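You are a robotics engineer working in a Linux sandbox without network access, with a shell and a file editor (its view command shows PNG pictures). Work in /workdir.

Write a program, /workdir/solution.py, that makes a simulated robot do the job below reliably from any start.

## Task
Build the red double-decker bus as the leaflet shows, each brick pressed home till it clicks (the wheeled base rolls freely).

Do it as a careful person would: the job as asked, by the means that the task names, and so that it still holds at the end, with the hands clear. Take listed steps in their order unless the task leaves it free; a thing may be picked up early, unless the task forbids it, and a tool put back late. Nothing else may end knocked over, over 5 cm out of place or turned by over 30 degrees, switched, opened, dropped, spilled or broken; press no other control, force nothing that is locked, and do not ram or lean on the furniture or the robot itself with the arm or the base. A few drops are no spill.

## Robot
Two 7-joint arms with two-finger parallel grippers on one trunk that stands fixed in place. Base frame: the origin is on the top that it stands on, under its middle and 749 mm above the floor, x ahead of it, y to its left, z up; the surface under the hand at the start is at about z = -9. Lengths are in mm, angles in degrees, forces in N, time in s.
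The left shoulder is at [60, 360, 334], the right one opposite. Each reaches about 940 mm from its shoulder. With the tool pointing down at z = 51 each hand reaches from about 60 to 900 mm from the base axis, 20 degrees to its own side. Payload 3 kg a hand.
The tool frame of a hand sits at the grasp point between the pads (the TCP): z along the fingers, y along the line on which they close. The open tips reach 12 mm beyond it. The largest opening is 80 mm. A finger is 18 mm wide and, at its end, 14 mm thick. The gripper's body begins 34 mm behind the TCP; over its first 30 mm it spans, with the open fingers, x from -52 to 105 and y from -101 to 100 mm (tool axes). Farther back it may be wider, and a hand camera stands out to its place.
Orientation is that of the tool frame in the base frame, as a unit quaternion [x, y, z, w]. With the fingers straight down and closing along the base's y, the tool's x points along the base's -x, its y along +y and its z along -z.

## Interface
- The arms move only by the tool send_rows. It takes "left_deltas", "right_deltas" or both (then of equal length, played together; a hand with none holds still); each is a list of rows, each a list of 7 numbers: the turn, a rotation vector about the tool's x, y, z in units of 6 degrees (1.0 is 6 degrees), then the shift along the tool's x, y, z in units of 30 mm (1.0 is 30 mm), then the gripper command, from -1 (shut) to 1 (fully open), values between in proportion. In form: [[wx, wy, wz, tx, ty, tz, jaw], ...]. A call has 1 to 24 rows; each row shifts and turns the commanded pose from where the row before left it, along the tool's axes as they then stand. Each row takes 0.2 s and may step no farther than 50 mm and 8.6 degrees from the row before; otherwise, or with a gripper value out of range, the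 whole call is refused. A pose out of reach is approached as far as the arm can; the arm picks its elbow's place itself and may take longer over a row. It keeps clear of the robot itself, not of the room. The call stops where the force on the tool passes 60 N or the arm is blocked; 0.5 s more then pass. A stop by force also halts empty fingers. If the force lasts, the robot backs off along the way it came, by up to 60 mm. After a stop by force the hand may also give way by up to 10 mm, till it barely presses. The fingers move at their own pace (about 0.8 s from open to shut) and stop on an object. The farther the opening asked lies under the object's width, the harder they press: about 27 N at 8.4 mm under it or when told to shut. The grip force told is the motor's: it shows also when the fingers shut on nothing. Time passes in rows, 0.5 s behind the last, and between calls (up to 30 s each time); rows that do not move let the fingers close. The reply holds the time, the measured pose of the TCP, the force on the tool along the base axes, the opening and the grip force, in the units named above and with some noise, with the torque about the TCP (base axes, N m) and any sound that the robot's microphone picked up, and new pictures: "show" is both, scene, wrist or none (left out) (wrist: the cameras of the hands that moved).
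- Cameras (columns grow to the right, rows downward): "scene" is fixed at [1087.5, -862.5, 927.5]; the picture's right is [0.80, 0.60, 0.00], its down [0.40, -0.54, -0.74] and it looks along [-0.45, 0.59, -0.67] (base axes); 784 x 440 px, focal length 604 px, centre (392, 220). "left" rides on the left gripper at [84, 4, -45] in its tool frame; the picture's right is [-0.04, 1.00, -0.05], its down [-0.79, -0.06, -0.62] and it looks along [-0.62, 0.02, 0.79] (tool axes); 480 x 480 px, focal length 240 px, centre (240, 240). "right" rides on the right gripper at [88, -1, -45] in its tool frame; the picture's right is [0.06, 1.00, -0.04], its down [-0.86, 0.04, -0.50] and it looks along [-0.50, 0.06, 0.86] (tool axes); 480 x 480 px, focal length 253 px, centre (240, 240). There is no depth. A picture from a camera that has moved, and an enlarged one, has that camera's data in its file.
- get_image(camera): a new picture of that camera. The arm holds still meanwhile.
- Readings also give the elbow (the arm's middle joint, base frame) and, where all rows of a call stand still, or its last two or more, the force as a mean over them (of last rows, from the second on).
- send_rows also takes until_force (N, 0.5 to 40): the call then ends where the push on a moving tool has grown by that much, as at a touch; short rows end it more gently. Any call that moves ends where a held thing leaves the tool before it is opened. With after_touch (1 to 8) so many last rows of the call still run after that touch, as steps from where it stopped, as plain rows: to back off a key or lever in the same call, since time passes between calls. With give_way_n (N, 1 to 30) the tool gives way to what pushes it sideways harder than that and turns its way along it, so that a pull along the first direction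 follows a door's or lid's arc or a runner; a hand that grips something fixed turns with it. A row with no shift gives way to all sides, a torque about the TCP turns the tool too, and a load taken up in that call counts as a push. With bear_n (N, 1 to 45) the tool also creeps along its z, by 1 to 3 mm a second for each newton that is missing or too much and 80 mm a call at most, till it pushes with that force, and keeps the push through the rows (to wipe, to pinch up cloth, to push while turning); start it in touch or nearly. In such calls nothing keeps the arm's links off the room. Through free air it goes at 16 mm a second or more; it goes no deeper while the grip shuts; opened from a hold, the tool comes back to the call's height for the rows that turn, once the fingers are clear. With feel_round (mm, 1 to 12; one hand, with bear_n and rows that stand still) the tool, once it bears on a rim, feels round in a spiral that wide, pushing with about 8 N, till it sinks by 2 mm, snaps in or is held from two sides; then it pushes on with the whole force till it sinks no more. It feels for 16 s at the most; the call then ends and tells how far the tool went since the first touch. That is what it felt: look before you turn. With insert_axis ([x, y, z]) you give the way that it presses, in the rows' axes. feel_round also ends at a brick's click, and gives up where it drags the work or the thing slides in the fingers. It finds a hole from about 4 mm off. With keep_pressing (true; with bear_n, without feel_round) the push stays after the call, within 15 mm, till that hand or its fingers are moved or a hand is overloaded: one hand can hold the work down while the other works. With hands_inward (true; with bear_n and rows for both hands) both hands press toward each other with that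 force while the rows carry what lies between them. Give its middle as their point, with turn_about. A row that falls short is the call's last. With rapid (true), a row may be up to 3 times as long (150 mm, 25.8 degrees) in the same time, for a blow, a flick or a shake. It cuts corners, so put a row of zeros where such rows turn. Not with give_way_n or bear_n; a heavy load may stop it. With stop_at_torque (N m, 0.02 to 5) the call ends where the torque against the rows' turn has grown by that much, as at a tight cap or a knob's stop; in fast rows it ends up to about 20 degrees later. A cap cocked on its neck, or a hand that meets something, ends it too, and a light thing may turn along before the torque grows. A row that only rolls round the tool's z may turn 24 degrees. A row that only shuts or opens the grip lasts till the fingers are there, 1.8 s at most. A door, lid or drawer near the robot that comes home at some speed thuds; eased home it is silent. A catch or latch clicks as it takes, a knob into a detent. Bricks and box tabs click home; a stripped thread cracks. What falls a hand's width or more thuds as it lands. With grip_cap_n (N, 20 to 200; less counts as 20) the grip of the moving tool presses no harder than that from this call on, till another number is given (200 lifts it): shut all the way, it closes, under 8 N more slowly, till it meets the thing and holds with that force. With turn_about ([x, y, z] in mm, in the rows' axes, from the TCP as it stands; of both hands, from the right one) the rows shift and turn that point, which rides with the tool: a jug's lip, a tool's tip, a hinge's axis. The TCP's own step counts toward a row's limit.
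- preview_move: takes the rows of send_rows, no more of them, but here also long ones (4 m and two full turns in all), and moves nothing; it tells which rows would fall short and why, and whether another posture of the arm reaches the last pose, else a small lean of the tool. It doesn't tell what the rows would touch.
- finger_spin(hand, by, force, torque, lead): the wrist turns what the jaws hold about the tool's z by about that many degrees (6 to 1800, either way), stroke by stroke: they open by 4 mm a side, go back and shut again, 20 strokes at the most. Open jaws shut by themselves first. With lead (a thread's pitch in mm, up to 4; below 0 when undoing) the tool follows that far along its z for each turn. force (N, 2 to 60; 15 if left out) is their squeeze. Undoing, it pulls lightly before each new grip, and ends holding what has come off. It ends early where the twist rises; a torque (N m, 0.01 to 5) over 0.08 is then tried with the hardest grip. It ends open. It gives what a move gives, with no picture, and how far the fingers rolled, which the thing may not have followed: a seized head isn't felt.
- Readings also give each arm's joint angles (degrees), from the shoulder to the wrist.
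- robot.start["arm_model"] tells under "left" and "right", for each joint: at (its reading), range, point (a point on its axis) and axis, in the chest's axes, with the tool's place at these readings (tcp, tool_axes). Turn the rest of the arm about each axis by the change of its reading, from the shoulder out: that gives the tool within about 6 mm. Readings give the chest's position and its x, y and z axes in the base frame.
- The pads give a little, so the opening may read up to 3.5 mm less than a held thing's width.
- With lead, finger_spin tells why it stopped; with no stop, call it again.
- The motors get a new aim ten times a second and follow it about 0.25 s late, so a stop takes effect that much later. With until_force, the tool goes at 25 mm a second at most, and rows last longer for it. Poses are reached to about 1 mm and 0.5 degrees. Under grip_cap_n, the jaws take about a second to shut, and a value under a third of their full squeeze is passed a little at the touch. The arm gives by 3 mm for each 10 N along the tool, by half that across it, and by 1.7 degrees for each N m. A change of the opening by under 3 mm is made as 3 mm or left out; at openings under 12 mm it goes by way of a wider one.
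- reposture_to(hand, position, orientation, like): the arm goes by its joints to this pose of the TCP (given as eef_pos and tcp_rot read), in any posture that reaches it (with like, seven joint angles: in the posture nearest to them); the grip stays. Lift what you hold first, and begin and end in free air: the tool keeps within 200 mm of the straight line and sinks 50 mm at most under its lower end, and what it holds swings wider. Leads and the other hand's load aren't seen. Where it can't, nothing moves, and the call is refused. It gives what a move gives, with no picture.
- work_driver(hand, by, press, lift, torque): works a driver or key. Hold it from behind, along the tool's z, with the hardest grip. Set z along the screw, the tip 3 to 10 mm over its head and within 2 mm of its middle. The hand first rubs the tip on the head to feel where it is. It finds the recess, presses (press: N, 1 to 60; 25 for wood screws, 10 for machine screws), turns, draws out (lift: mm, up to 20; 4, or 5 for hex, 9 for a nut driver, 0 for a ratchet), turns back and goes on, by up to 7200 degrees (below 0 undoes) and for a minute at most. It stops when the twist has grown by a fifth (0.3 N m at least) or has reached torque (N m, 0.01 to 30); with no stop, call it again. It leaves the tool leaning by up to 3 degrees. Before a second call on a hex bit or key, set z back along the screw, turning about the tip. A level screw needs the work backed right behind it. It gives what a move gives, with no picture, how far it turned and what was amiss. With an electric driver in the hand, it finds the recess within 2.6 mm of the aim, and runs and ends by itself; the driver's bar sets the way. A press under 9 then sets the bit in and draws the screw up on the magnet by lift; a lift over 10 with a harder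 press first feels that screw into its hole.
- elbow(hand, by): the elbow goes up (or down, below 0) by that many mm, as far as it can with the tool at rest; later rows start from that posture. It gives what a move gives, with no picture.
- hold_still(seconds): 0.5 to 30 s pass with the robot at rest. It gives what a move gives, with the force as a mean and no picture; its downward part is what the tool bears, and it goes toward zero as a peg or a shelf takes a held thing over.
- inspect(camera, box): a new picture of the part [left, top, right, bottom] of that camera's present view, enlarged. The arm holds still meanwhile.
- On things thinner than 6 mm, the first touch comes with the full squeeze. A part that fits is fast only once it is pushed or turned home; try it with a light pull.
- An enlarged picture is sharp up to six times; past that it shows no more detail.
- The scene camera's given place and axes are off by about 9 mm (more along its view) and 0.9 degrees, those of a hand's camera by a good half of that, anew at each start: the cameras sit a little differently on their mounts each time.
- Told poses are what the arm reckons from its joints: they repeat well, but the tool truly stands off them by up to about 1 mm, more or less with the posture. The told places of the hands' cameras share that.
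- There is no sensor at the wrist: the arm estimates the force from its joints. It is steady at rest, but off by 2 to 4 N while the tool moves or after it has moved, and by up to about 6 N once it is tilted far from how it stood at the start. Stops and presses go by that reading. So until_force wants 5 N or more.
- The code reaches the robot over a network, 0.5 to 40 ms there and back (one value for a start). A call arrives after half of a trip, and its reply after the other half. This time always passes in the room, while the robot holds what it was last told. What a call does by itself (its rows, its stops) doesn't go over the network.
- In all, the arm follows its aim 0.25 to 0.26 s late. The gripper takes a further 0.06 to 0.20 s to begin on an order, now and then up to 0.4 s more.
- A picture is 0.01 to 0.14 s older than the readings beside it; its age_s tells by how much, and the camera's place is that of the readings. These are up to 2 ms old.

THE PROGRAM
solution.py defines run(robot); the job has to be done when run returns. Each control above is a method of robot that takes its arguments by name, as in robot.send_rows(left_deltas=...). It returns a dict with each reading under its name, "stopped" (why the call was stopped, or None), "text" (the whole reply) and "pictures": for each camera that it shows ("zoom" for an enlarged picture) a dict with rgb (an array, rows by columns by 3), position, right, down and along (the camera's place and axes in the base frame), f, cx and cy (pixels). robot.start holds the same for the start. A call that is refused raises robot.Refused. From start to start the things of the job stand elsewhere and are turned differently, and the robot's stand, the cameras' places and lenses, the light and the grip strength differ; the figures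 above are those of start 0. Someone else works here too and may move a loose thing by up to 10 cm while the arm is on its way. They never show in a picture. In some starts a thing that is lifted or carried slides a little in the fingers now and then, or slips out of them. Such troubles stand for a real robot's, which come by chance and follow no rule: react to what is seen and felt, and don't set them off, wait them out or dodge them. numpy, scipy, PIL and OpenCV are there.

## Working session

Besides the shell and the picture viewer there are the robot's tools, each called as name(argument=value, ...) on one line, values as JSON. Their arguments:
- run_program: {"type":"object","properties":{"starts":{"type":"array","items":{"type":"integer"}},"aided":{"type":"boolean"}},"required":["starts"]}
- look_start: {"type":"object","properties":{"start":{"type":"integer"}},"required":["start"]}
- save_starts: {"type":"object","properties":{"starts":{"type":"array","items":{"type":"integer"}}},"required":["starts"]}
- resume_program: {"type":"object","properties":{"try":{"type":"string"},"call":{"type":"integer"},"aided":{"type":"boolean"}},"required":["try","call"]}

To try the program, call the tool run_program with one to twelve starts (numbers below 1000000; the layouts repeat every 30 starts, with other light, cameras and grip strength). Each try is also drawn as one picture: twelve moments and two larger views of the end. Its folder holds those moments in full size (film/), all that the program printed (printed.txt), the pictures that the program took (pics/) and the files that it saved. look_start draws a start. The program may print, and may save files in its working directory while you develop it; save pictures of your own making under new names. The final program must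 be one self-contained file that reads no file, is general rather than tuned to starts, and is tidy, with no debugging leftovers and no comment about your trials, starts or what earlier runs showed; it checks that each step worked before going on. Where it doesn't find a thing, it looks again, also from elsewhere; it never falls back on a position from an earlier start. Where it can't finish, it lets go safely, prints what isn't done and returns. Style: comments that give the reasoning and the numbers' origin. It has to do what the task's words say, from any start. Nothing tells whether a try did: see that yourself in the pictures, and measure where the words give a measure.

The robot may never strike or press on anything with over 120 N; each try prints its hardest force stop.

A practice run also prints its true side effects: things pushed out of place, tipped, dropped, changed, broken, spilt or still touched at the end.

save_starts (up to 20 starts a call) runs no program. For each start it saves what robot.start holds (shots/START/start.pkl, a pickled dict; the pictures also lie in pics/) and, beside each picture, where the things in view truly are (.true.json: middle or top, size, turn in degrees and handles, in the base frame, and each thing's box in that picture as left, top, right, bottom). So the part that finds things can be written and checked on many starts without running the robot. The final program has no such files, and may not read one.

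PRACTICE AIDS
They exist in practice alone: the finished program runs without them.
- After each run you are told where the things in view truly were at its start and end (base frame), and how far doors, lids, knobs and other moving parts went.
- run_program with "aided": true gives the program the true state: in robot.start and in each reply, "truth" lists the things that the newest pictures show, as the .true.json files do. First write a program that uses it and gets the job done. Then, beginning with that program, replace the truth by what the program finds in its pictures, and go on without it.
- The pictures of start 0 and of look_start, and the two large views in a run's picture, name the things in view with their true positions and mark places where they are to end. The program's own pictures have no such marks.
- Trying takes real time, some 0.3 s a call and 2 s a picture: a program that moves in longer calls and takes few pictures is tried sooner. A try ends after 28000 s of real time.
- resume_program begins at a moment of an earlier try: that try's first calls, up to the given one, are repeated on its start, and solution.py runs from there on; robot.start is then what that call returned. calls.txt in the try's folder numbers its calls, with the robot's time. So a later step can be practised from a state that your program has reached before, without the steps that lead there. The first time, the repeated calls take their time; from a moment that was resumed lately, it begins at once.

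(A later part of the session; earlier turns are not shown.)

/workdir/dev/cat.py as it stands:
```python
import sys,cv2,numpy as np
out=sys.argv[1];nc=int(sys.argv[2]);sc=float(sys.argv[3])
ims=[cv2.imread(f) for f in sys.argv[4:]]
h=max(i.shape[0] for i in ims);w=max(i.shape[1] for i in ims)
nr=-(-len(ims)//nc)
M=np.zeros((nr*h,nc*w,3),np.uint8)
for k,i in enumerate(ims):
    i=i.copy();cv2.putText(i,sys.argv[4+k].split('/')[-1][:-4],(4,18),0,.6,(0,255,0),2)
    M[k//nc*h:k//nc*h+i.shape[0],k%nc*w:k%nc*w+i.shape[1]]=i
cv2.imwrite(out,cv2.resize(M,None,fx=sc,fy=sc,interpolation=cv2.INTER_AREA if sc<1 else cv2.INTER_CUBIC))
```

run_program(starts=[303,310,400,401,402,403,404,408,409,410,411,412])

```text
start 303: the program ran to its end; ended at 856 s after 570 calls; force stops 0; side effects: none; picture: runs/029_start303/film.png
truly, at the start (base frame, mm): black wheeled base middle [385.0, 33.0, 21.0], turned 108.0 degrees; red two-by-four brick middle [445.0, 187.0, 14.0], turned -11.0 degrees; red two-by-four brick middle [602.0, 257.0, 14.0], turned -12.0 degrees; yellow two-by-two brick middle [521.0, -221.0, 14.0], turned 67.0 degrees; black two-by-two brick middle [344.0, -137.0, 14.0], turned -5.0 degrees; light blue two-by-four brick middle [497.0, -298.0, 14.0], turned 47.0 degrees; light blue two-by-four brick middle [542.0, -408.0, 14.0], turned -23.0 degrees; white two-by-three building plate middle [287.0, -268.0, 8.0], turned 89.0 degrees; white two-by-four building plate middle [374.0, -282.0, 8.0], turned -47.0 degrees; white two-by-three building plate middle [590.0, -246.0, 8.0], turned -150.0 degrees; red two-by-four brick middle [448.0, -191.0, 14.0], turned -103.0 degrees; red two-by-four brick middle [504.0, -1.0, 14.0], turned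 5.0 degrees; black two-by-two brick middle [632.0, -155.0, 14.0], turned 29.0 degrees; light blue two-by-four brick middle [374.0, -398.0, 14.0], turned 19.0 degrees; red two-by-two brick middle [322.0, -185.0, 14.0], turned 3.0 degrees; light blue two-by-four brick middle [690.0, 232.0, 14.0], turned 2.0 degrees
truly, at the end (base frame, mm): black wheeled base middle [455.0, 41.0, 21.0], turned 167.0 degrees; red two-by-four brick middle [502.0, 30.0, 46.0], turned -13.0 degrees; red two-by-four brick middle [439.0, 44.0, 91.0], turned 167.0 degrees; yellow two-by-two brick middle [392.0, 55.0, 46.0], turned 167.0 degrees; black two-by-two brick middle [392.0, 55.0, 91.0], turned 77.0 degrees; light blue two-by-four brick middle [408.0, 51.0, 66.0], turned 167.0 degrees; light blue two-by-four brick middle [502.0, 30.0, 110.0], turned -13.0 degrees; white two-by-three building plate middle [400.0, 53.0, 78.0], turned -13.0 degrees; white two-by-four building plate middle [455.0, 41.0, 78.0], turned -13.0 degrees; white two-by-three building plate middle [509.0, 29.0, 78.0], turned 167.0 degrees; red two-by-four brick middle [502.0, 31.0, 91.0], turned 167.0 degrees; red two-by-four brick middle [439.0, 44.0, 46.0], turned -13.0 degrees; black two-by-two brick middle [517.0, 27.0, 66.0], turned -103.0 degrees; light blue two-by-four brick middle [408.0, 51.0, 110.0], turned 167.0 degrees; red two-by-two brick middle [455.0, 41.0, 110.0], turned 78.0 degrees; light blue two-by-four brick middle [470.0, 37.0, 66.0], turned -13.0 degrees
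Setback: the white 2x3 plate slipped out of the fingers
Setback: the blue 2x4 brick isn't where it was
The bus is built.

start 310: the program ran to its end; ended at 758 s after 536 calls; force stops 0; side effects: none; picture: runs/029_start310/film.png
truly, at the start (base frame, mm): black wheeled base middle [466.0, 54.0, 19.0], turned 2.0 degrees; red two-by-four brick middle [628.0, 333.0, 13.0], turned -179.0 degrees; red two-by-four brick middle [680.0, -213.0, 13.0], turned 105.0 degrees; yellow two-by-two brick middle [689.0, -139.0, 13.0], turned 14.0 degrees; black two-by-two brick middle [602.0, -314.0, 13.0], turned -72.0 degrees; light blue two-by-four brick middle [642.0, 54.0, 13.0], turned 81.0 degrees; light blue two-by-four brick middle [612.0, -220.0, 13.0], turned -71.0 degrees; white two-by-three building plate middle [613.0, -128.0, 6.0], turned -110.0 degrees; white two-by-four building plate middle [712.0, -22.0, 6.0], turned -109.0 degrees; white two-by-three building plate middle [719.0, -333.0, 5.0], turned -173.0 degrees; red two-by-four brick middle [541.0, 226.0, 13.0], turned -102.0 degrees; red two-by-four brick middle [459.0, -273.0, 13.0], turned -166.0 degrees; black two-by-two brick middle [618.0, -55.0, 13.0], turned 81.0 degrees; light blue two-by-four brick middle [425.0, -164.0, 13.0], turned 167.0 degrees; red two-by-two brick middle [551.0, -77.0, 13.0], turned 175.0 degrees; light blue two-by-four brick middle [401.0, 156.0, 13.0], turned 80.0 degrees
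truly, at the end (base frame, mm): black wheeled base middle [508.0, 53.0, 19.0], turned 19.0 degrees; red two-by-four brick middle [524.0, 59.0, 45.0], turned -161.0 degrees; red two-by-four brick middle [524.0, 59.0, 90.0], turned 19.0 degrees; yellow two-by-two brick middle [569.0, 74.0, 45.0], turned -71.0 degrees; black two-by-two brick middle [569.0, 74.0, 90.0], turned -71.0 degrees; light blue two-by-four brick middle [493.0, 48.0, 64.0], turned 19.0 degrees; light blue two-by-four brick middle [554.0, 69.0, 109.0], turned -161.0 degrees; white two-by-three building plate middle [456.0, 35.0, 77.0], turned 19.0 degrees; white two-by-four building plate middle [508.0, 53.0, 77.0], turned -161.0 degrees; white two-by-three building plate middle [561.0, 72.0, 77.0], turned -161.0 degrees; red two-by-four brick middle [463.0, 38.0, 45.0], turned -161.0 degrees; red two-by-four brick middle [463.0, 38.0, 90.0], turned 19.0 degrees; black two-by-two brick middle [448.0, 32.0, 64.0], turned -161.0 degrees; light blue two-by-four brick middle [463.0, 38.0, 109.0], turned -161.0 degrees; red two-by-two brick middle [508.0, 53.0, 109.0], turned 109.0 degrees; light blue two-by-four brick middle [554.0, 69.0, 64.0], turned -161.0 degrees
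The bus is built.

start 400: the program ran to its end; ended at 711 s after 493 calls; force stops 0; side effects: none; picture: runs/029_start400/film.png
truly, at the start (base frame, mm): black wheeled base middle [466.0, 54.0, 19.0], turned 2.0 degrees; red two-by-four brick middle [628.0, 333.0, 13.0], turned -179.0 degrees; red two-by-four brick middle [680.0, -213.0, 13.0], turned 105.0 degrees; yellow two-by-two brick middle [689.0, -139.0, 13.0], turned 14.0 degrees; black two-by-two brick middle [602.0, -314.0, 13.0], turned -72.0 degrees; light blue two-by-four brick middle [642.0, 54.0, 13.0], turned 81.0 degrees; light blue two-by-four brick middle [612.0, -220.0, 13.0], turned -71.0 degrees; white two-by-three building plate middle [613.0, -128.0, 6.0], turned -110.0 degrees; white two-by-four building plate middle [712.0, -22.0, 6.0], turned -109.0 degrees; white two-by-three building plate middle [719.0, -333.0, 5.0], turned -173.0 degrees; red two-by-four brick middle [541.0, 226.0, 13.0], turned -102.0 degrees; red two-by-four brick middle [459.0, -273.0, 13.0], turned -166.0 degrees; black two-by-two brick middle [618.0, -55.0, 13.0], turned 81.0 degrees; light blue two-by-four brick middle [425.0, -164.0, 13.0], turned 167.0 degrees; red two-by-two brick middle [551.0, -77.0, 13.0], turned 175.0 degrees; light blue two-by-four brick middle [401.0, 156.0, 13.0], turned 80.0 degrees
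truly, at the end (base frame, mm): black wheeled base middle [501.0, 50.0, 19.0], turned 19.0 degrees; red two-by-four brick middle [516.0, 55.0, 45.0], turned -161.0 degrees; red two-by-four brick middle [516.0, 56.0, 90.0], turned 19.0 degrees; yellow two-by-two brick middle [561.0, 71.0, 45.0], turned -71.0 degrees; black two-by-two brick middle [561.0, 71.0, 90.0], turned -71.0 degrees; light blue two-by-four brick middle [546.0, 66.0, 64.0], turned -161.0 degrees; light blue two-by-four brick middle [546.0, 66.0, 109.0], turned -161.0 degrees; white two-by-three building plate middle [448.0, 32.0, 77.0], turned 19.0 degrees; white two-by-four building plate middle [501.0, 50.0, 77.0], turned -161.0 degrees; white two-by-three building plate middle [554.0, 69.0, 77.0], turned -161.0 degrees; red two-by-four brick middle [455.0, 34.0, 45.0], turned -161.0 degrees; red two-by-four brick middle [455.0, 34.0, 90.0], turned 19.0 degrees; black two-by-two brick middle [440.0, 29.0, 64.0], turned -161.0 degrees; light blue two-by-four brick middle [455.0, 34.0, 109.0], turned -161.0 degrees; red two-by-two brick middle [501.0, 50.0, 109.0], turned 109.0 degrees; light blue two-by-four brick middle [486.0, 45.0, 64.0], turned 19.0 degrees
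The bus is built.

start 401: the program ran to its end; ended at 861 s after 562 calls; force stops 0; side effects: none; picture: runs/029_start401/film.png
truly, at the start (base frame, mm): black wheeled base middle [412.0, 208.0, 23.0], turned 82.0 degrees; red two-by-four brick middle [627.0, 18.0, 16.0], turned -34.0 degrees; red two-by-four brick middle [676.0, -86.0, 16.0], turned 155.0 degrees; yellow two-by-two brick middle [488.0, -298.0, 16.0], turned 55.0 degrees; black two-by-two brick middle [581.0, -210.0, 16.0], turned -26.0 degrees; light blue two-by-four brick middle [492.0, 78.0, 16.0], turned 93.0 degrees; light blue two-by-four brick middle [600.0, -278.0, 16.0], turned 156.0 degrees; white two-by-three building plate middle [406.0, -196.0, 10.0], turned -55.0 degrees; white two-by-four building plate middle [682.0, -254.0, 10.0], turned -133.0 degrees; white two-by-three building plate middle [649.0, -161.0, 10.0], turned -98.0 degrees; red two-by-four brick middle [622.0, 107.0, 16.0], turned -166.0 degrees; red two-by-four brick middle [489.0, 302.0, 16.0], turned -81.0 degrees; black two-by-two brick middle [524.0, 14.0, 16.0], turned -127.0 degrees; light blue two-by-four brick middle [400.0, -86.0, 16.0], turned 80.0 degrees; red two-by-two brick middle [684.0, 175.0, 16.0], turned 145.0 degrees; light blue two-by-four brick middle [574.0, -78.0, 16.0], turned 170.0 degrees
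truly, at the end (base frame, mm): black wheeled base middle [410.0, 200.0, 23.0], turned 82.0 degrees; red two-by-four brick middle [403.0, 153.0, 93.0], turned -98.0 degrees; red two-by-four brick middle [412.0, 216.0, 93.0], turned 82.0 degrees; yellow two-by-two brick middle [419.0, 263.0, 48.0], turned 82.0 degrees; black two-by-two brick middle [419.0, 263.0, 93.0], turned -8.0 degrees; light blue two-by-four brick middle [408.0, 184.0, 67.0], turned 82.0 degrees; light blue two-by-four brick middle [417.0, 248.0, 112.0], turned -98.0 degrees; white two-by-three building plate middle [418.0, 255.0, 80.0], turned -98.0 degrees; white two-by-four building plate middle [410.0, 200.0, 80.0], turned -98.0 degrees; white two-by-three building plate middle [402.0, 145.0, 80.0], turned -98.0 degrees; red two-by-four brick middle [412.0, 216.0, 48.0], turned 82.0 degrees; red two-by-four brick middle [403.0, 153.0, 48.0], turned -98.0 degrees; black two-by-two brick middle [401.0, 137.0, 67.0], turned 172.0 degrees; light blue two-by-four brick middle [403.0, 153.0, 112.0], turned 82.0 degrees; red two-by-two brick middle [410.0, 200.0, 112.0], turned 82.0 degrees; light blue two-by-four brick middle [417.0, 248.0, 67.0], turned -98.0 degrees
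The bus is built.

start 402: the program ran to its end; ended at 765 s after 518 calls; force stops 0; side effects: none; picture: runs/029_start402/film.png
truly, at the start (base frame, mm): black wheeled base middle [430.0, 163.0, 23.0], turned 101.0 degrees; red two-by-four brick middle [643.0, -50.0, 17.0], turned 19.0 degrees; red two-by-four brick middle [607.0, 417.0, 17.0], turned 18.0 degrees; yellow two-by-two brick middle [525.0, 86.0, 17.0], turned -88.0 degrees; black two-by-two brick middle [392.0, -161.0, 17.0], turned -149.0 degrees; light blue two-by-four brick middle [490.0, 230.0, 17.0], turned 65.0 degrees; light blue two-by-four brick middle [392.0, -107.0, 17.0], turned 159.0 degrees; white two-by-three building plate middle [665.0, -234.0, 10.0], turned -97.0 degrees; white two-by-four building plate middle [498.0, -5.0, 10.0], turned 132.0 degrees; white two-by-three building plate middle [527.0, -123.0, 10.0], turned 130.0 degrees; red two-by-four brick middle [397.0, 380.0, 17.0], turned -41.0 degrees; red two-by-four brick middle [547.0, 357.0, 17.0], turned -109.0 degrees; black two-by-two brick middle [625.0, 141.0, 17.0], turned -4.0 degrees; light blue two-by-four brick middle [417.0, -235.0, 17.0], turned -89.0 degrees; red two-by-two brick middle [414.0, -35.0, 17.0], turned -15.0 degrees; light blue two-by-four brick middle [590.0, -226.0, 17.0], turned -47.0 degrees
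truly, at the end (base frame, mm): black wheeled base middle [429.0, 161.0, 23.0], turned 99.0 degrees; red two-by-four brick middle [437.0, 113.0, 94.0], turned 99.0 degrees; red two-by-four brick middle [427.0, 176.0, 94.0], turned -81.0 degrees; yellow two-by-two brick middle [419.0, 224.0, 49.0], turned -81.0 degrees; black two-by-two brick middle [419.0, 224.0, 94.0], turned 99.0 degrees; light blue two-by-four brick middle [422.0, 208.0, 68.0], turned 99.0 degrees; light blue two-by-four brick middle [432.0, 145.0, 68.0], turned 99.0 degrees; white two-by-three building plate middle [420.0, 216.0, 81.0], turned -81.0 degrees; white two-by-four building plate middle [429.0, 161.0, 81.0], turned 99.0 degrees; white two-by-three building plate middle [438.0, 105.0, 81.0], turned 99.0 degrees; red two-by-four brick middle [427.0, 176.0, 49.0], turned -81.0 degrees; red two-by-four brick middle [437.0, 113.0, 49.0], turned -81.0 degrees; black two-by-two brick middle [439.0, 97.0, 68.0], turned 9.0 degrees; light blue two-by-four brick middle [437.0, 113.0, 113.0], turned -81.0 degrees; red two-by-two brick middle [429.0, 161.0, 113.0], turned 9.0 degrees; light blue two-by-four brick middle [421.0, 208.0, 113.0], turned -81.0 degrees
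Setback: the white 2x3 plate isn't where it was
The bus is built.

start 403: the program ran to its end; ended at 895 s after 590 calls; force stops 0; side effects: none; picture: runs/029_start403/film.png
truly, at the start (base frame, mm): black wheeled base middle [439.0, 158.0, 21.0], turned 108.0 degrees; red two-by-four brick middle [414.0, -118.0, 15.0], turned -47.0 degrees; red two-by-four brick middle [357.0, -343.0, 15.0], turned 69.0 degrees; yellow two-by-two brick middle [515.0, -174.0, 15.0], turned -66.0 degrees; black two-by-two brick middle [612.0, -59.0, 15.0], turned 6.0 degrees; light blue two-by-four brick middle [551.0, 138.0, 15.0], turned -129.0 degrees; light blue two-by-four brick middle [496.0, -290.0, 15.0], turned -44.0 degrees; white two-by-three building plate middle [575.0, -368.0, 8.0], turned 162.0 degrees; white two-by-four building plate middle [374.0, -194.0, 8.0], turned -138.0 degrees; white two-by-three building plate middle [618.0, -166.0, 8.0], turned 131.0 degrees; red two-by-four brick middle [376.0, 39.0, 15.0], turned -75.0 degrees; red two-by-four brick middle [602.0, 35.0, 15.0], turned -87.0 degrees; black two-by-two brick middle [374.0, -34.0, 15.0], turned 75.0 degrees; light blue two-by-four brick middle [399.0, -307.0, 15.0], turned 155.0 degrees; red two-by-two brick middle [600.0, -320.0, 15.0], turned 63.0 degrees; light blue two-by-four brick middle [509.0, 44.0, 15.0], turned -155.0 degrees
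truly, at the end (base frame, mm): black wheeled base middle [416.0, 184.0, 21.0], turned 84.0 degrees; red two-by-four brick middle [411.0, 136.0, 92.0], turned -96.0 degrees; red two-by-four brick middle [417.0, 200.0, 91.0], turned 84.0 degrees; yellow two-by-two brick middle [422.0, 248.0, 47.0], turned -6.0 degrees; black two-by-two brick middle [422.0, 248.0, 92.0], turned -6.0 degrees; light blue two-by-four brick middle [420.0, 232.0, 66.0], turned -96.0 degrees; light blue two-by-four brick middle [411.0, 136.0, 111.0], turned -96.0 degrees; white two-by-three building plate middle [410.0, 128.0, 79.0], turned -96.0 degrees; white two-by-four building plate middle [416.0, 184.0, 79.0], turned -96.0 degrees; white two-by-three building plate middle [421.0, 240.0, 79.0], turned 84.0 degrees; red two-by-four brick middle [411.0, 136.0, 47.0], turned -96.0 degrees; red two-by-four brick middle [417.0, 200.0, 47.0], turned -96.0 degrees; black two-by-two brick middle [409.0, 120.0, 66.0], turned 84.0 degrees; light blue two-by-four brick middle [420.0, 232.0, 111.0], turned -96.0 degrees; red two-by-two brick middle [416.0, 184.0, 111.0], turned 84.0 degrees; light blue two-by-four brick middle [414.0, 168.0, 66.0], turned -96.0 degrees
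The bus is built.

start 404: the program ran to its end; ended at 767 s after 492 calls; force stops 0; side effects: none; picture: runs/029_start404/film.png
truly, at the start (base frame, mm): black wheeled base middle [330.0, 51.0, 25.0], turned -101.0 degrees; red two-by-four brick middle [520.0, -247.0, 19.0], turned -81.0 degrees; red two-by-four brick middle [413.0, -270.0, 19.0], turned -54.0 degrees; yellow two-by-two brick middle [448.0, -92.0, 19.0], turned -94.0 degrees; black two-by-two brick middle [459.0, -326.0, 19.0], turned 6.0 degrees; light blue two-by-four brick middle [493.0, 230.0, 19.0], turned 44.0 degrees; light blue two-by-four brick middle [344.0, -288.0, 19.0], turned -43.0 degrees; white two-by-three building plate middle [349.0, -187.0, 12.0], turned 85.0 degrees; white two-by-four building plate middle [614.0, -341.0, 12.0], turned 115.0 degrees; white two-by-three building plate middle [537.0, -337.0, 12.0], turned -116.0 degrees; red two-by-four brick middle [367.0, 283.0, 19.0], turned -101.0 degrees; red two-by-four brick middle [631.0, 19.0, 19.0], turned 131.0 degrees; black two-by-two brick middle [579.0, -54.0, 19.0], turned -20.0 degrees; light blue two-by-four brick middle [467.0, -177.0, 19.0], turned 64.0 degrees; red two-by-two brick middle [336.0, -124.0, 19.0], turned -158.0 degrees; light blue two-by-four brick middle [473.0, 74.0, 19.0], turned -8.0 degrees
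truly, at the end (base frame, mm): black wheeled base middle [371.0, 91.0, 25.0], turned -90.0 degrees; red two-by-four brick middle [370.0, 43.0, 96.0], turned -90.0 degrees; red two-by-four brick middle [371.0, 107.0, 96.0], turned -90.0 degrees; yellow two-by-two brick middle [371.0, 155.0, 51.0], turned -90.0 degrees; black two-by-two brick middle [371.0, 155.0, 96.0], turned 90.0 degrees; light blue two-by-four brick middle [371.0, 75.0, 70.0], turned 90.0 degrees; light blue two-by-four brick middle [371.0, 139.0, 115.0], turned 90.0 degrees; white two-by-three building plate middle [370.0, 35.0, 83.0], turned 90.0 degrees; white two-by-four building plate middle [371.0, 91.0, 83.0], turned 90.0 degrees; white two-by-three building plate middle [371.0, 147.0, 83.0], turned -90.0 degrees; red two-by-four brick middle [370.0, 43.0, 51.0], turned -90.0 degrees; red two-by-four brick middle [371.0, 107.0, 51.0], turned 90.0 degrees; black two-by-two brick middle [370.0, 27.0, 70.0], turned 0.0 degrees; light blue two-by-four brick middle [371.0, 139.0, 70.0], turned 90.0 degrees; red two-by-two brick middle [371.0, 91.0, 115.0], turned 90.0 degrees; light blue two-by-four brick middle [370.0, 43.0, 115.0], turned 90.0 degrees
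The bus is built.

start 408: the program ran to its end; ended at 773 s after 508 calls; force stops 0; side effects: none; picture: runs/029_start408/film.png
truly, at the start (base frame, mm): black wheeled base middle [577.0, 73.0, 24.0], turned 101.0 degrees; red two-by-four brick middle [474.0, 75.0, 17.0], turned -93.0 degrees; red two-by-four brick middle [494.0, -305.0, 17.0], turned -29.0 degrees; yellow two-by-two brick middle [378.0, -98.0, 17.0], turned 87.0 degrees; black two-by-two brick middle [636.0, 131.0, 17.0], turned 104.0 degrees; light blue two-by-four brick middle [425.0, -196.0, 17.0], turned -176.0 degrees; light blue two-by-four brick middle [505.0, -111.0, 17.0], turned 38.0 degrees; white two-by-three building plate middle [648.0, -154.0, 11.0], turned -51.0 degrees; white two-by-four building plate middle [694.0, -261.0, 11.0], turned -50.0 degrees; white two-by-three building plate middle [404.0, -271.0, 11.0], turned -152.0 degrees; red two-by-four brick middle [404.0, 121.0, 17.0], turned 52.0 degrees; red two-by-four brick middle [415.0, 216.0, 17.0], turned 163.0 degrees; black two-by-two brick middle [337.0, 199.0, 17.0], turned -94.0 degrees; light blue two-by-four brick middle [702.0, -64.0, 14.0], turned 97.0 degrees; red two-by-two brick middle [439.0, -100.0, 17.0], turned -130.0 degrees; light blue two-by-four brick middle [452.0, 327.0, 17.0], turned -61.0 degrees
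truly, at the end (base frame, mm): black wheeled base middle [471.0, 50.0, 24.0], turned 174.0 degrees; red two-by-four brick middle [518.0, 45.0, 49.0], turned 174.0 degrees; red two-by-four brick middle [455.0, 51.0, 94.0], turned 174.0 degrees; yellow two-by-two brick middle [407.0, 56.0, 49.0], turned 84.0 degrees; black two-by-two brick middle [534.0, 43.0, 69.0], turned 174.0 degrees; light blue two-by-four brick middle [518.0, 45.0, 114.0], turned 174.0 degrees; light blue two-by-four brick middle [487.0, 48.0, 69.0], turned -6.0 degrees; white two-by-three building plate middle [526.0, 44.0, 81.0], turned 174.0 degrees; white two-by-four building plate middle [471.0, 50.0, 81.0], turned -6.0 degrees; white two-by-three building plate middle [415.0, 55.0, 81.0], turned -6.0 degrees; red two-by-four brick middle [518.0, 45.0, 94.0], turned 174.0 degrees; red two-by-four brick middle [455.0, 51.0, 49.0], turned -6.0 degrees; black two-by-two brick middle [407.0, 56.0, 94.0], turned -96.0 degrees; light blue two-by-four brick middle [423.0, 55.0, 69.0], turned 174.0 degrees; red two-by-two brick middle [471.0, 50.0, 113.0], turned -6.0 degrees; light blue two-by-four brick middle [423.0, 55.0, 113.0], turned 174.0 degrees
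The bus is built.

start 409: the program ran to its end; ended at 906 s after 623 calls; force stops 0; side effects: none; picture: runs/029_start409/film.png
truly, at the start (base frame, mm): black wheeled base middle [394.0, 181.0, 24.0], turned 108.0 degrees; red two-by-four brick middle [655.0, 55.0, 17.0], turned -117.0 degrees; red two-by-four brick middle [403.0, -312.0, 17.0], turned 28.0 degrees; yellow two-by-two brick middle [455.0, -112.0, 17.0], turned -60.0 degrees; black two-by-two brick middle [536.0, -234.0, 17.0], turned 115.0 degrees; light blue two-by-four brick middle [477.0, 227.0, 17.0], turned -11.0 degrees; light blue two-by-four brick middle [454.0, -231.0, 17.0], turned -171.0 degrees; white two-by-three building plate middle [595.0, -118.0, 11.0], turned 26.0 degrees; white two-by-four building plate middle [668.0, -359.0, 8.0], turned 17.0 degrees; white two-by-three building plate middle [700.0, -252.0, 11.0], turned -5.0 degrees; red two-by-four brick middle [685.0, 185.0, 17.0], turned 56.0 degrees; red two-by-four brick middle [437.0, -25.0, 17.0], turned -114.0 degrees; black two-by-two brick middle [580.0, 157.0, 17.0], turned 34.0 degrees; light blue two-by-four brick middle [448.0, -366.0, 13.0], turned -177.0 degrees; red two-by-two brick middle [564.0, 24.0, 17.0], turned 41.0 degrees; light blue two-by-four brick middle [610.0, -209.0, 17.0], turned -78.0 degrees
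truly, at the end (base frame, mm): black wheeled base middle [434.0, 181.0, 24.0], turned 92.0 degrees; red two-by-four brick middle [434.0, 197.0, 49.0], turned -88.0 degrees; red two-by-four brick middle [433.0, 197.0, 94.0], turned 92.0 degrees; yellow two-by-two brick middle [432.0, 245.0, 49.0], turned -88.0 degrees; black two-by-two brick middle [432.0, 245.0, 94.0], turned -178.0 degrees; light blue two-by-four brick middle [435.0, 165.0, 68.0], turned -88.0 degrees; light blue two-by-four brick middle [435.0, 133.0, 113.0], turned -88.0 degrees; white two-by-three building plate middle [436.0, 125.0, 81.0], turned 92.0 degrees; white two-by-four building plate middle [434.0, 181.0, 81.0], turned 92.0 degrees; white two-by-three building plate middle [432.0, 237.0, 81.0], turned 92.0 degrees; red two-by-four brick middle [436.0, 133.0, 94.0], turned 92.0 degrees; red two-by-four brick middle [436.0, 133.0, 49.0], turned -88.0 degrees; black two-by-two brick middle [436.0, 117.0, 68.0], turned 2.0 degrees; light blue two-by-four brick middle [432.0, 229.0, 113.0], turned -88.0 degrees; red two-by-two brick middle [434.0, 181.0, 113.0], turned 2.0 degrees; light blue two-by-four brick middle [432.0, 229.0, 68.0], turned -88.0 degrees
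Setback: the blue 2x4 brick slipped out of the fingers
The bus is built.

start 410: the program ran to its end; ended at 761 s after 514 calls; force stops 0; side effects: none; picture: runs/029_start410/film.png
truly, at the start (base frame, mm): black wheeled base middle [535.0, 79.0, 25.0], turned -9.0 degrees; red two-by-four brick middle [477.0, -171.0, 19.0], turned -109.0 degrees; red two-by-four brick middle [370.0, -111.0, 19.0], turned 171.0 degrees; yellow two-by-two brick middle [483.0, 223.0, 19.0], turned 15.0 degrees; black two-by-two brick middle [594.0, -256.0, 19.0], turned 43.0 degrees; light blue two-by-four brick middle [733.0, 304.0, 19.0], turned -122.0 degrees; light blue two-by-four brick middle [320.0, -295.0, 19.0], turned -135.0 degrees; white two-by-three building plate middle [583.0, -318.0, 12.0], turned -18.0 degrees; white two-by-four building plate middle [521.0, -283.0, 12.0], turned 21.0 degrees; white two-by-three building plate middle [611.0, -156.0, 12.0], turned 94.0 degrees; red two-by-four brick middle [538.0, 320.0, 19.0], turned 163.0 degrees; red two-by-four brick middle [715.0, 227.0, 19.0], turned -149.0 degrees; black two-by-two brick middle [377.0, -248.0, 19.0], turned -131.0 degrees; light blue two-by-four brick middle [458.0, -263.0, 19.0], turned 83.0 degrees; red two-by-two brick middle [402.0, 185.0, 19.0], turned -142.0 degrees; light blue two-by-four brick middle [553.0, -29.0, 19.0], turned -120.0 degrees
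truly, at the end (base frame, mm): black wheeled base middle [509.0, 32.0, 25.0], turned -12.0 degrees; red two-by-four brick middle [494.0, 35.0, 51.0], turned 168.0 degrees; red two-by-four brick middle [556.0, 22.0, 51.0], turned -12.0 degrees; yellow two-by-two brick middle [447.0, 45.0, 51.0], turned -102.0 degrees; black two-by-two brick middle [572.0, 19.0, 70.0], turned -12.0 degrees; light blue two-by-four brick middle [556.0, 22.0, 115.0], turned -12.0 degrees; light blue two-by-four brick middle [463.0, 42.0, 115.0], turned 168.0 degrees; white two-by-three building plate middle [455.0, 44.0, 83.0], turned 168.0 degrees; white two-by-four building plate middle [510.0, 32.0, 83.0], turned 168.0 degrees; white two-by-three building plate middle [564.0, 21.0, 83.0], turned -12.0 degrees; red two-by-four brick middle [494.0, 36.0, 96.0], turned -12.0 degrees; red two-by-four brick middle [556.0, 22.0, 96.0], turned 168.0 degrees; black two-by-two brick middle [447.0, 45.0, 96.0], turned -12.0 degrees; light blue two-by-four brick middle [463.0, 42.0, 70.0], turned 168.0 degrees; red two-by-two brick middle [510.0, 32.0, 115.0], turned -102.0 degrees; light blue two-by-four brick middle [525.0, 29.0, 70.0], turned 168.0 degrees
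The bus is built.

start 411: the program ran to its end; ended at 911 s after 616 calls; force stops 0; side effects: none; picture: runs/029_start411/film.png
truly, at the start (base frame, mm): black wheeled base middle [421.0, -21.0, 26.0], turned -88.0 degrees; red two-by-four brick middle [508.0, -275.0, 19.0], turned -106.0 degrees; red two-by-four brick middle [489.0, 176.0, 19.0], turned -102.0 degrees; yellow two-by-two brick middle [541.0, -33.0, 19.0], turned -36.0 degrees; black two-by-two brick middle [658.0, 109.0, 19.0], turned 96.0 degrees; light blue two-by-four brick middle [399.0, -291.0, 19.0], turned 80.0 degrees; light blue two-by-four brick middle [572.0, -429.0, 16.0], turned 68.0 degrees; white two-by-three building plate middle [680.0, -387.0, 13.0], turned -155.0 degrees; white two-by-four building plate middle [576.0, -345.0, 13.0], turned 13.0 degrees; white two-by-three building plate middle [676.0, -280.0, 13.0], turned 169.0 degrees; red two-by-four brick middle [629.0, -206.0, 19.0], turned -12.0 degrees; red two-by-four brick middle [552.0, 43.0, 19.0], turned -106.0 degrees; black two-by-two brick middle [540.0, -173.0, 19.0], turned -160.0 degrees; light blue two-by-four brick middle [631.0, -56.0, 19.0], turned 1.0 degrees; red two-by-two brick middle [407.0, -209.0, 19.0], turned -166.0 degrees; light blue two-by-four brick middle [691.0, 253.0, 19.0], turned 137.0 degrees
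truly, at the end (base frame, mm): black wheeled base middle [485.0, 73.0, 26.0], turned -122.0 degrees; red two-by-four brick middle [460.0, 33.0, 96.0], turned -122.0 degrees; red two-by-four brick middle [460.0, 33.0, 51.0], turned -122.0 degrees; yellow two-by-two brick middle [519.0, 128.0, 51.0], turned -122.0 degrees; black two-by-two brick middle [451.0, 19.0, 70.0], turned 58.0 degrees; light blue two-by-four brick middle [460.0, 33.0, 115.0], turned 58.0 degrees; light blue two-by-four brick middle [511.0, 114.0, 115.0], turned -122.0 degrees; white two-by-three building plate middle [515.0, 121.0, 83.0], turned -122.0 degrees; white two-by-four building plate middle [485.0, 73.0, 83.0], turned 58.0 degrees; white two-by-three building plate middle [456.0, 26.0, 83.0], turned -122.0 degrees; red two-by-four brick middle [494.0, 87.0, 96.0], turned 58.0 degrees; red two-by-four brick middle [494.0, 87.0, 51.0], turned 58.0 degrees; black two-by-two brick middle [519.0, 128.0, 96.0], turned 148.0 degrees; light blue two-by-four brick middle [477.0, 60.0, 70.0], turned -122.0 degrees; red two-by-two brick middle [485.0, 73.0, 115.0], turned -122.0 degrees; light blue two-by-four brick middle [511.0, 114.0, 70.0], turned -122.0 degrees
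Setback: the red 2x4 brick slipped out of the fingers
The bus is built.

start 412: the program ran to its end; ended at 863 s after 588 calls; force stops 0; side effects: none; picture: runs/029_start412/film.png
truly, at the start (base frame, mm): black wheeled base middle [523.0, 299.0, 20.0], turned -69.0 degrees; red two-by-four brick middle [502.0, -105.0, 13.0], turned -23.0 degrees; red two-by-four brick middle [404.0, -165.0, 13.0], turned 174.0 degrees; yellow two-by-two brick middle [448.0, -240.0, 13.0], turned -68.0 degrees; black two-by-two brick middle [367.0, -313.0, 13.0], turned 85.0 degrees; light blue two-by-four brick middle [731.0, 380.0, 4.0], turned -83.0 degrees; light blue two-by-four brick middle [552.0, -312.0, 13.0], turned 82.0 degrees; white two-by-three building plate middle [427.0, -87.0, 7.0], turned -49.0 degrees; white two-by-four building plate middle [680.0, -117.0, 7.0], turned 106.0 degrees; white two-by-three building plate middle [594.0, -225.0, 7.0], turned -123.0 degrees; red two-by-four brick middle [658.0, 57.0, 13.0], turned 132.0 degrees; red two-by-four brick middle [525.0, 180.0, 13.0], turned 15.0 degrees; black two-by-two brick middle [447.0, 46.0, 13.0], turned 99.0 degrees; light blue two-by-four brick middle [383.0, -249.0, 13.0], turned -160.0 degrees; red two-by-two brick middle [520.0, -16.0, 13.0], turned 99.0 degrees; light blue two-by-four brick middle [592.0, -158.0, 13.0], turned -30.0 degrees
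truly, at the end (base frame, mm): black wheeled base middle [489.0, 157.0, 20.0], turned -83.0 degrees; red two-by-four brick middle [495.0, 110.0, 90.0], turned -83.0 degrees; red two-by-four brick middle [487.0, 173.0, 90.0], turned -83.0 degrees; yellow two-by-two brick middle [481.0, 221.0, 45.0], turned 7.0 degrees; black two-by-two brick middle [481.0, 221.0, 90.0], turned 97.0 degrees; light blue two-by-four brick middle [491.0, 141.0, 64.0], turned -83.0 degrees; light blue two-by-four brick middle [483.0, 205.0, 109.0], turned 97.0 degrees; white two-by-three building plate middle [496.0, 102.0, 77.0], turned -83.0 degrees; white two-by-four building plate middle [489.0, 157.0, 77.0], turned 97.0 degrees; white two-by-three building plate middle [482.0, 213.0, 77.0], turned -83.0 degrees; red two-by-four brick middle [487.0, 173.0, 45.0], turned 97.0 degrees; red two-by-four brick middle [495.0, 110.0, 45.0], turned -83.0 degrees; black two-by-two brick middle [497.0, 94.0, 64.0], turned -173.0 degrees; light blue two-by-four brick middle [495.0, 110.0, 109.0], turned -83.0 degrees; red two-by-two brick middle [489.0, 157.0, 109.0], turned 97.0 degrees; light blue two-by-four brick middle [483.0, 205.0, 64.0], turned -83.0 degrees
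The bus is built.
```

```bash
cd /workdir/dev; python pc.py ../runs/029 | tail -n +18 | cut -c1-200; grep -h CHECK ../runs/029_start*/log.txt | python -c "
import sys,re,numpy as np
L=sys.stdin.readlines();a=np.array([[float(x) for x in re.findall(r'-?\d+\.\d*',l)] for l in L]);print(len(a),a.mean(0).round(2),a.std(0).round(2),abs(a).max(0));print([l for l in L if 'False' in l])"; grep -h "^   marks" ../runs/029_start*/log.txt | awk '{print $2}' | sort | head -5 | tr '\n' ' '; grep -h "^   marks" ../runs/029_start*/log.txt | awk '{print $3}' | sort | head -5 | tr '\n' ' '; python cat.py o.png 6 0.6 $(for d in ../runs/029_start*; do ls $d/pics/*.png | tail -1; done)
```

```text
029_start303 8 1 4.5@3 4.7@5 4.6@11 4.6@15 4.5@21 4.3@24 | [' free? 0.92 [-1.72 -0.07 0.19 -0.02 -0.01 0.03]', ' bus mark 0.91 [ 0.23 0.01 -0.46 -0.08 0.01 -0.03]']
029_start401 4 1 4.2@2 4.2@7 4.2@12 4.2@21 4.2@25 | [' free? 0.81 [ 0.1 -0.2 -0.06 -0.11 0.06 0.01]', ' bus mark 0.82 [ 0.22 -0.08 -0.04 0.28 0.04 -0.02]']
029_start401 4 2 4.3@0 4.2@8 4.2@13 4.0@20 4.0@25 | [' free? 0.82 [-0.22 -0.19 -0.03 -0.15 0.07 -0.02]', ' bus mark 0.82 [-0.18 -0.03 -0.25 0.3 0.05 -0.23] ']
029_start403 2 1 4.4@4 4.4@6 4.4@18 4.5@21 4.4@31 | [' free? 0.71 [ 0.18 -0.3 0.17 -0.1 0.14 -0.2 ]']
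029_start403 5 1 4.2@0 4.0@8 3.9@20 3.9@18 3.9@25 | [' free? 0.86 [ 0.47 0.23 6.52 0.05 -0.05 0.06]', ' bus mark 0.8 [ 1.43 0.06 -0.21 0.02 0.04 0.08] sd']
029_start403 11 1 4.3@2 4.2@9 4.2@14 4.2@25 | [' free? 0.78 [ 0.06 -0.18 -0.08 -0.1 0.01 0.1 ]', ' bus mark 0.82 [0.01 0.33 0.27 0.38 0.24 0.03] sd ']
029_start403 12 1 4.5@2 4.5@6 4.5@10 4.5@14 4.5@19 4.4@22 4.4@25 | [' free? 0.83 [-1.13 -0.03 0.11 0.06 0.06 0.04]']
029_start409 9 1 4.1@3 4.1@7 4.1@10 3.9@14 3.9@17 4.0@20 3.9@25 | [' free? 0.87 [ 4.03 0.18 3.25 -0.03 -3.04 0.35]', ' bus mark 0.86 [-0.03 0.04 0.07 -0.01 -0.03 0.37] ']
029_start409 17 1 3.9@3 3.8@7 3.9@9 3.8@13 3.9@18 3.9@20 3.9@24 | [' free? 0.81 [-1.77 0.04 -0.2 0.04 0.1 0.05]']
029_start411 7 1 3.9@1 3.7@5 3.6@9 3.7@13 3.7@19 3.7@23 3.6@28 | [' free? 0.76 [-0.09 -0.34 6.35 -0.12 0.33 0.11]', ' bus mark 0.76 [ 0.34 -0.23 0.2 0.01 0.2 0.12] sd ']
029_start412 6 1 3.8@1 3.7@5 3.7@9 3.7@12 3.7@16 3.8@21 3.6@23 | [' free? 0.89 [-0.85 -0.6 -0.25 -0.38 -0.12 0. ]', ' bus mark 0.85 [-0.14 0.15 -0.14 0.25 0.19 -0.08] ']
029_start412 11 1 3.6@1 3.7@6 3.7@9 3.7@15 3.7@18 3.7@21 3.6@25 | [' free? 0.87 [-1.18 -0.35 0.15 -0.13 -0.16 0.05]']
207 [ 0.03 -0.04  0.05 -0.03  0.05  0.  ] [0.29 0.45 0.7  0.43 0.31 0.18] [1.03 1.34 3.81 1.21 1.11 0.66]
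['   CHECK False [-0.12  0.33  3.81 -0.03  0.75 -0.08]\n', '   CHECK False [-0.05  0.08  3.77  0.36  0.28 -0.1 ]\n', '   CHECK False [ 0.12 -0.47  3.74  0.37  0.28  0.28]\n']
0.65 0.67 0.69 0.69 0.69 0.58 0.64 0.64 0.65 0.65 
```

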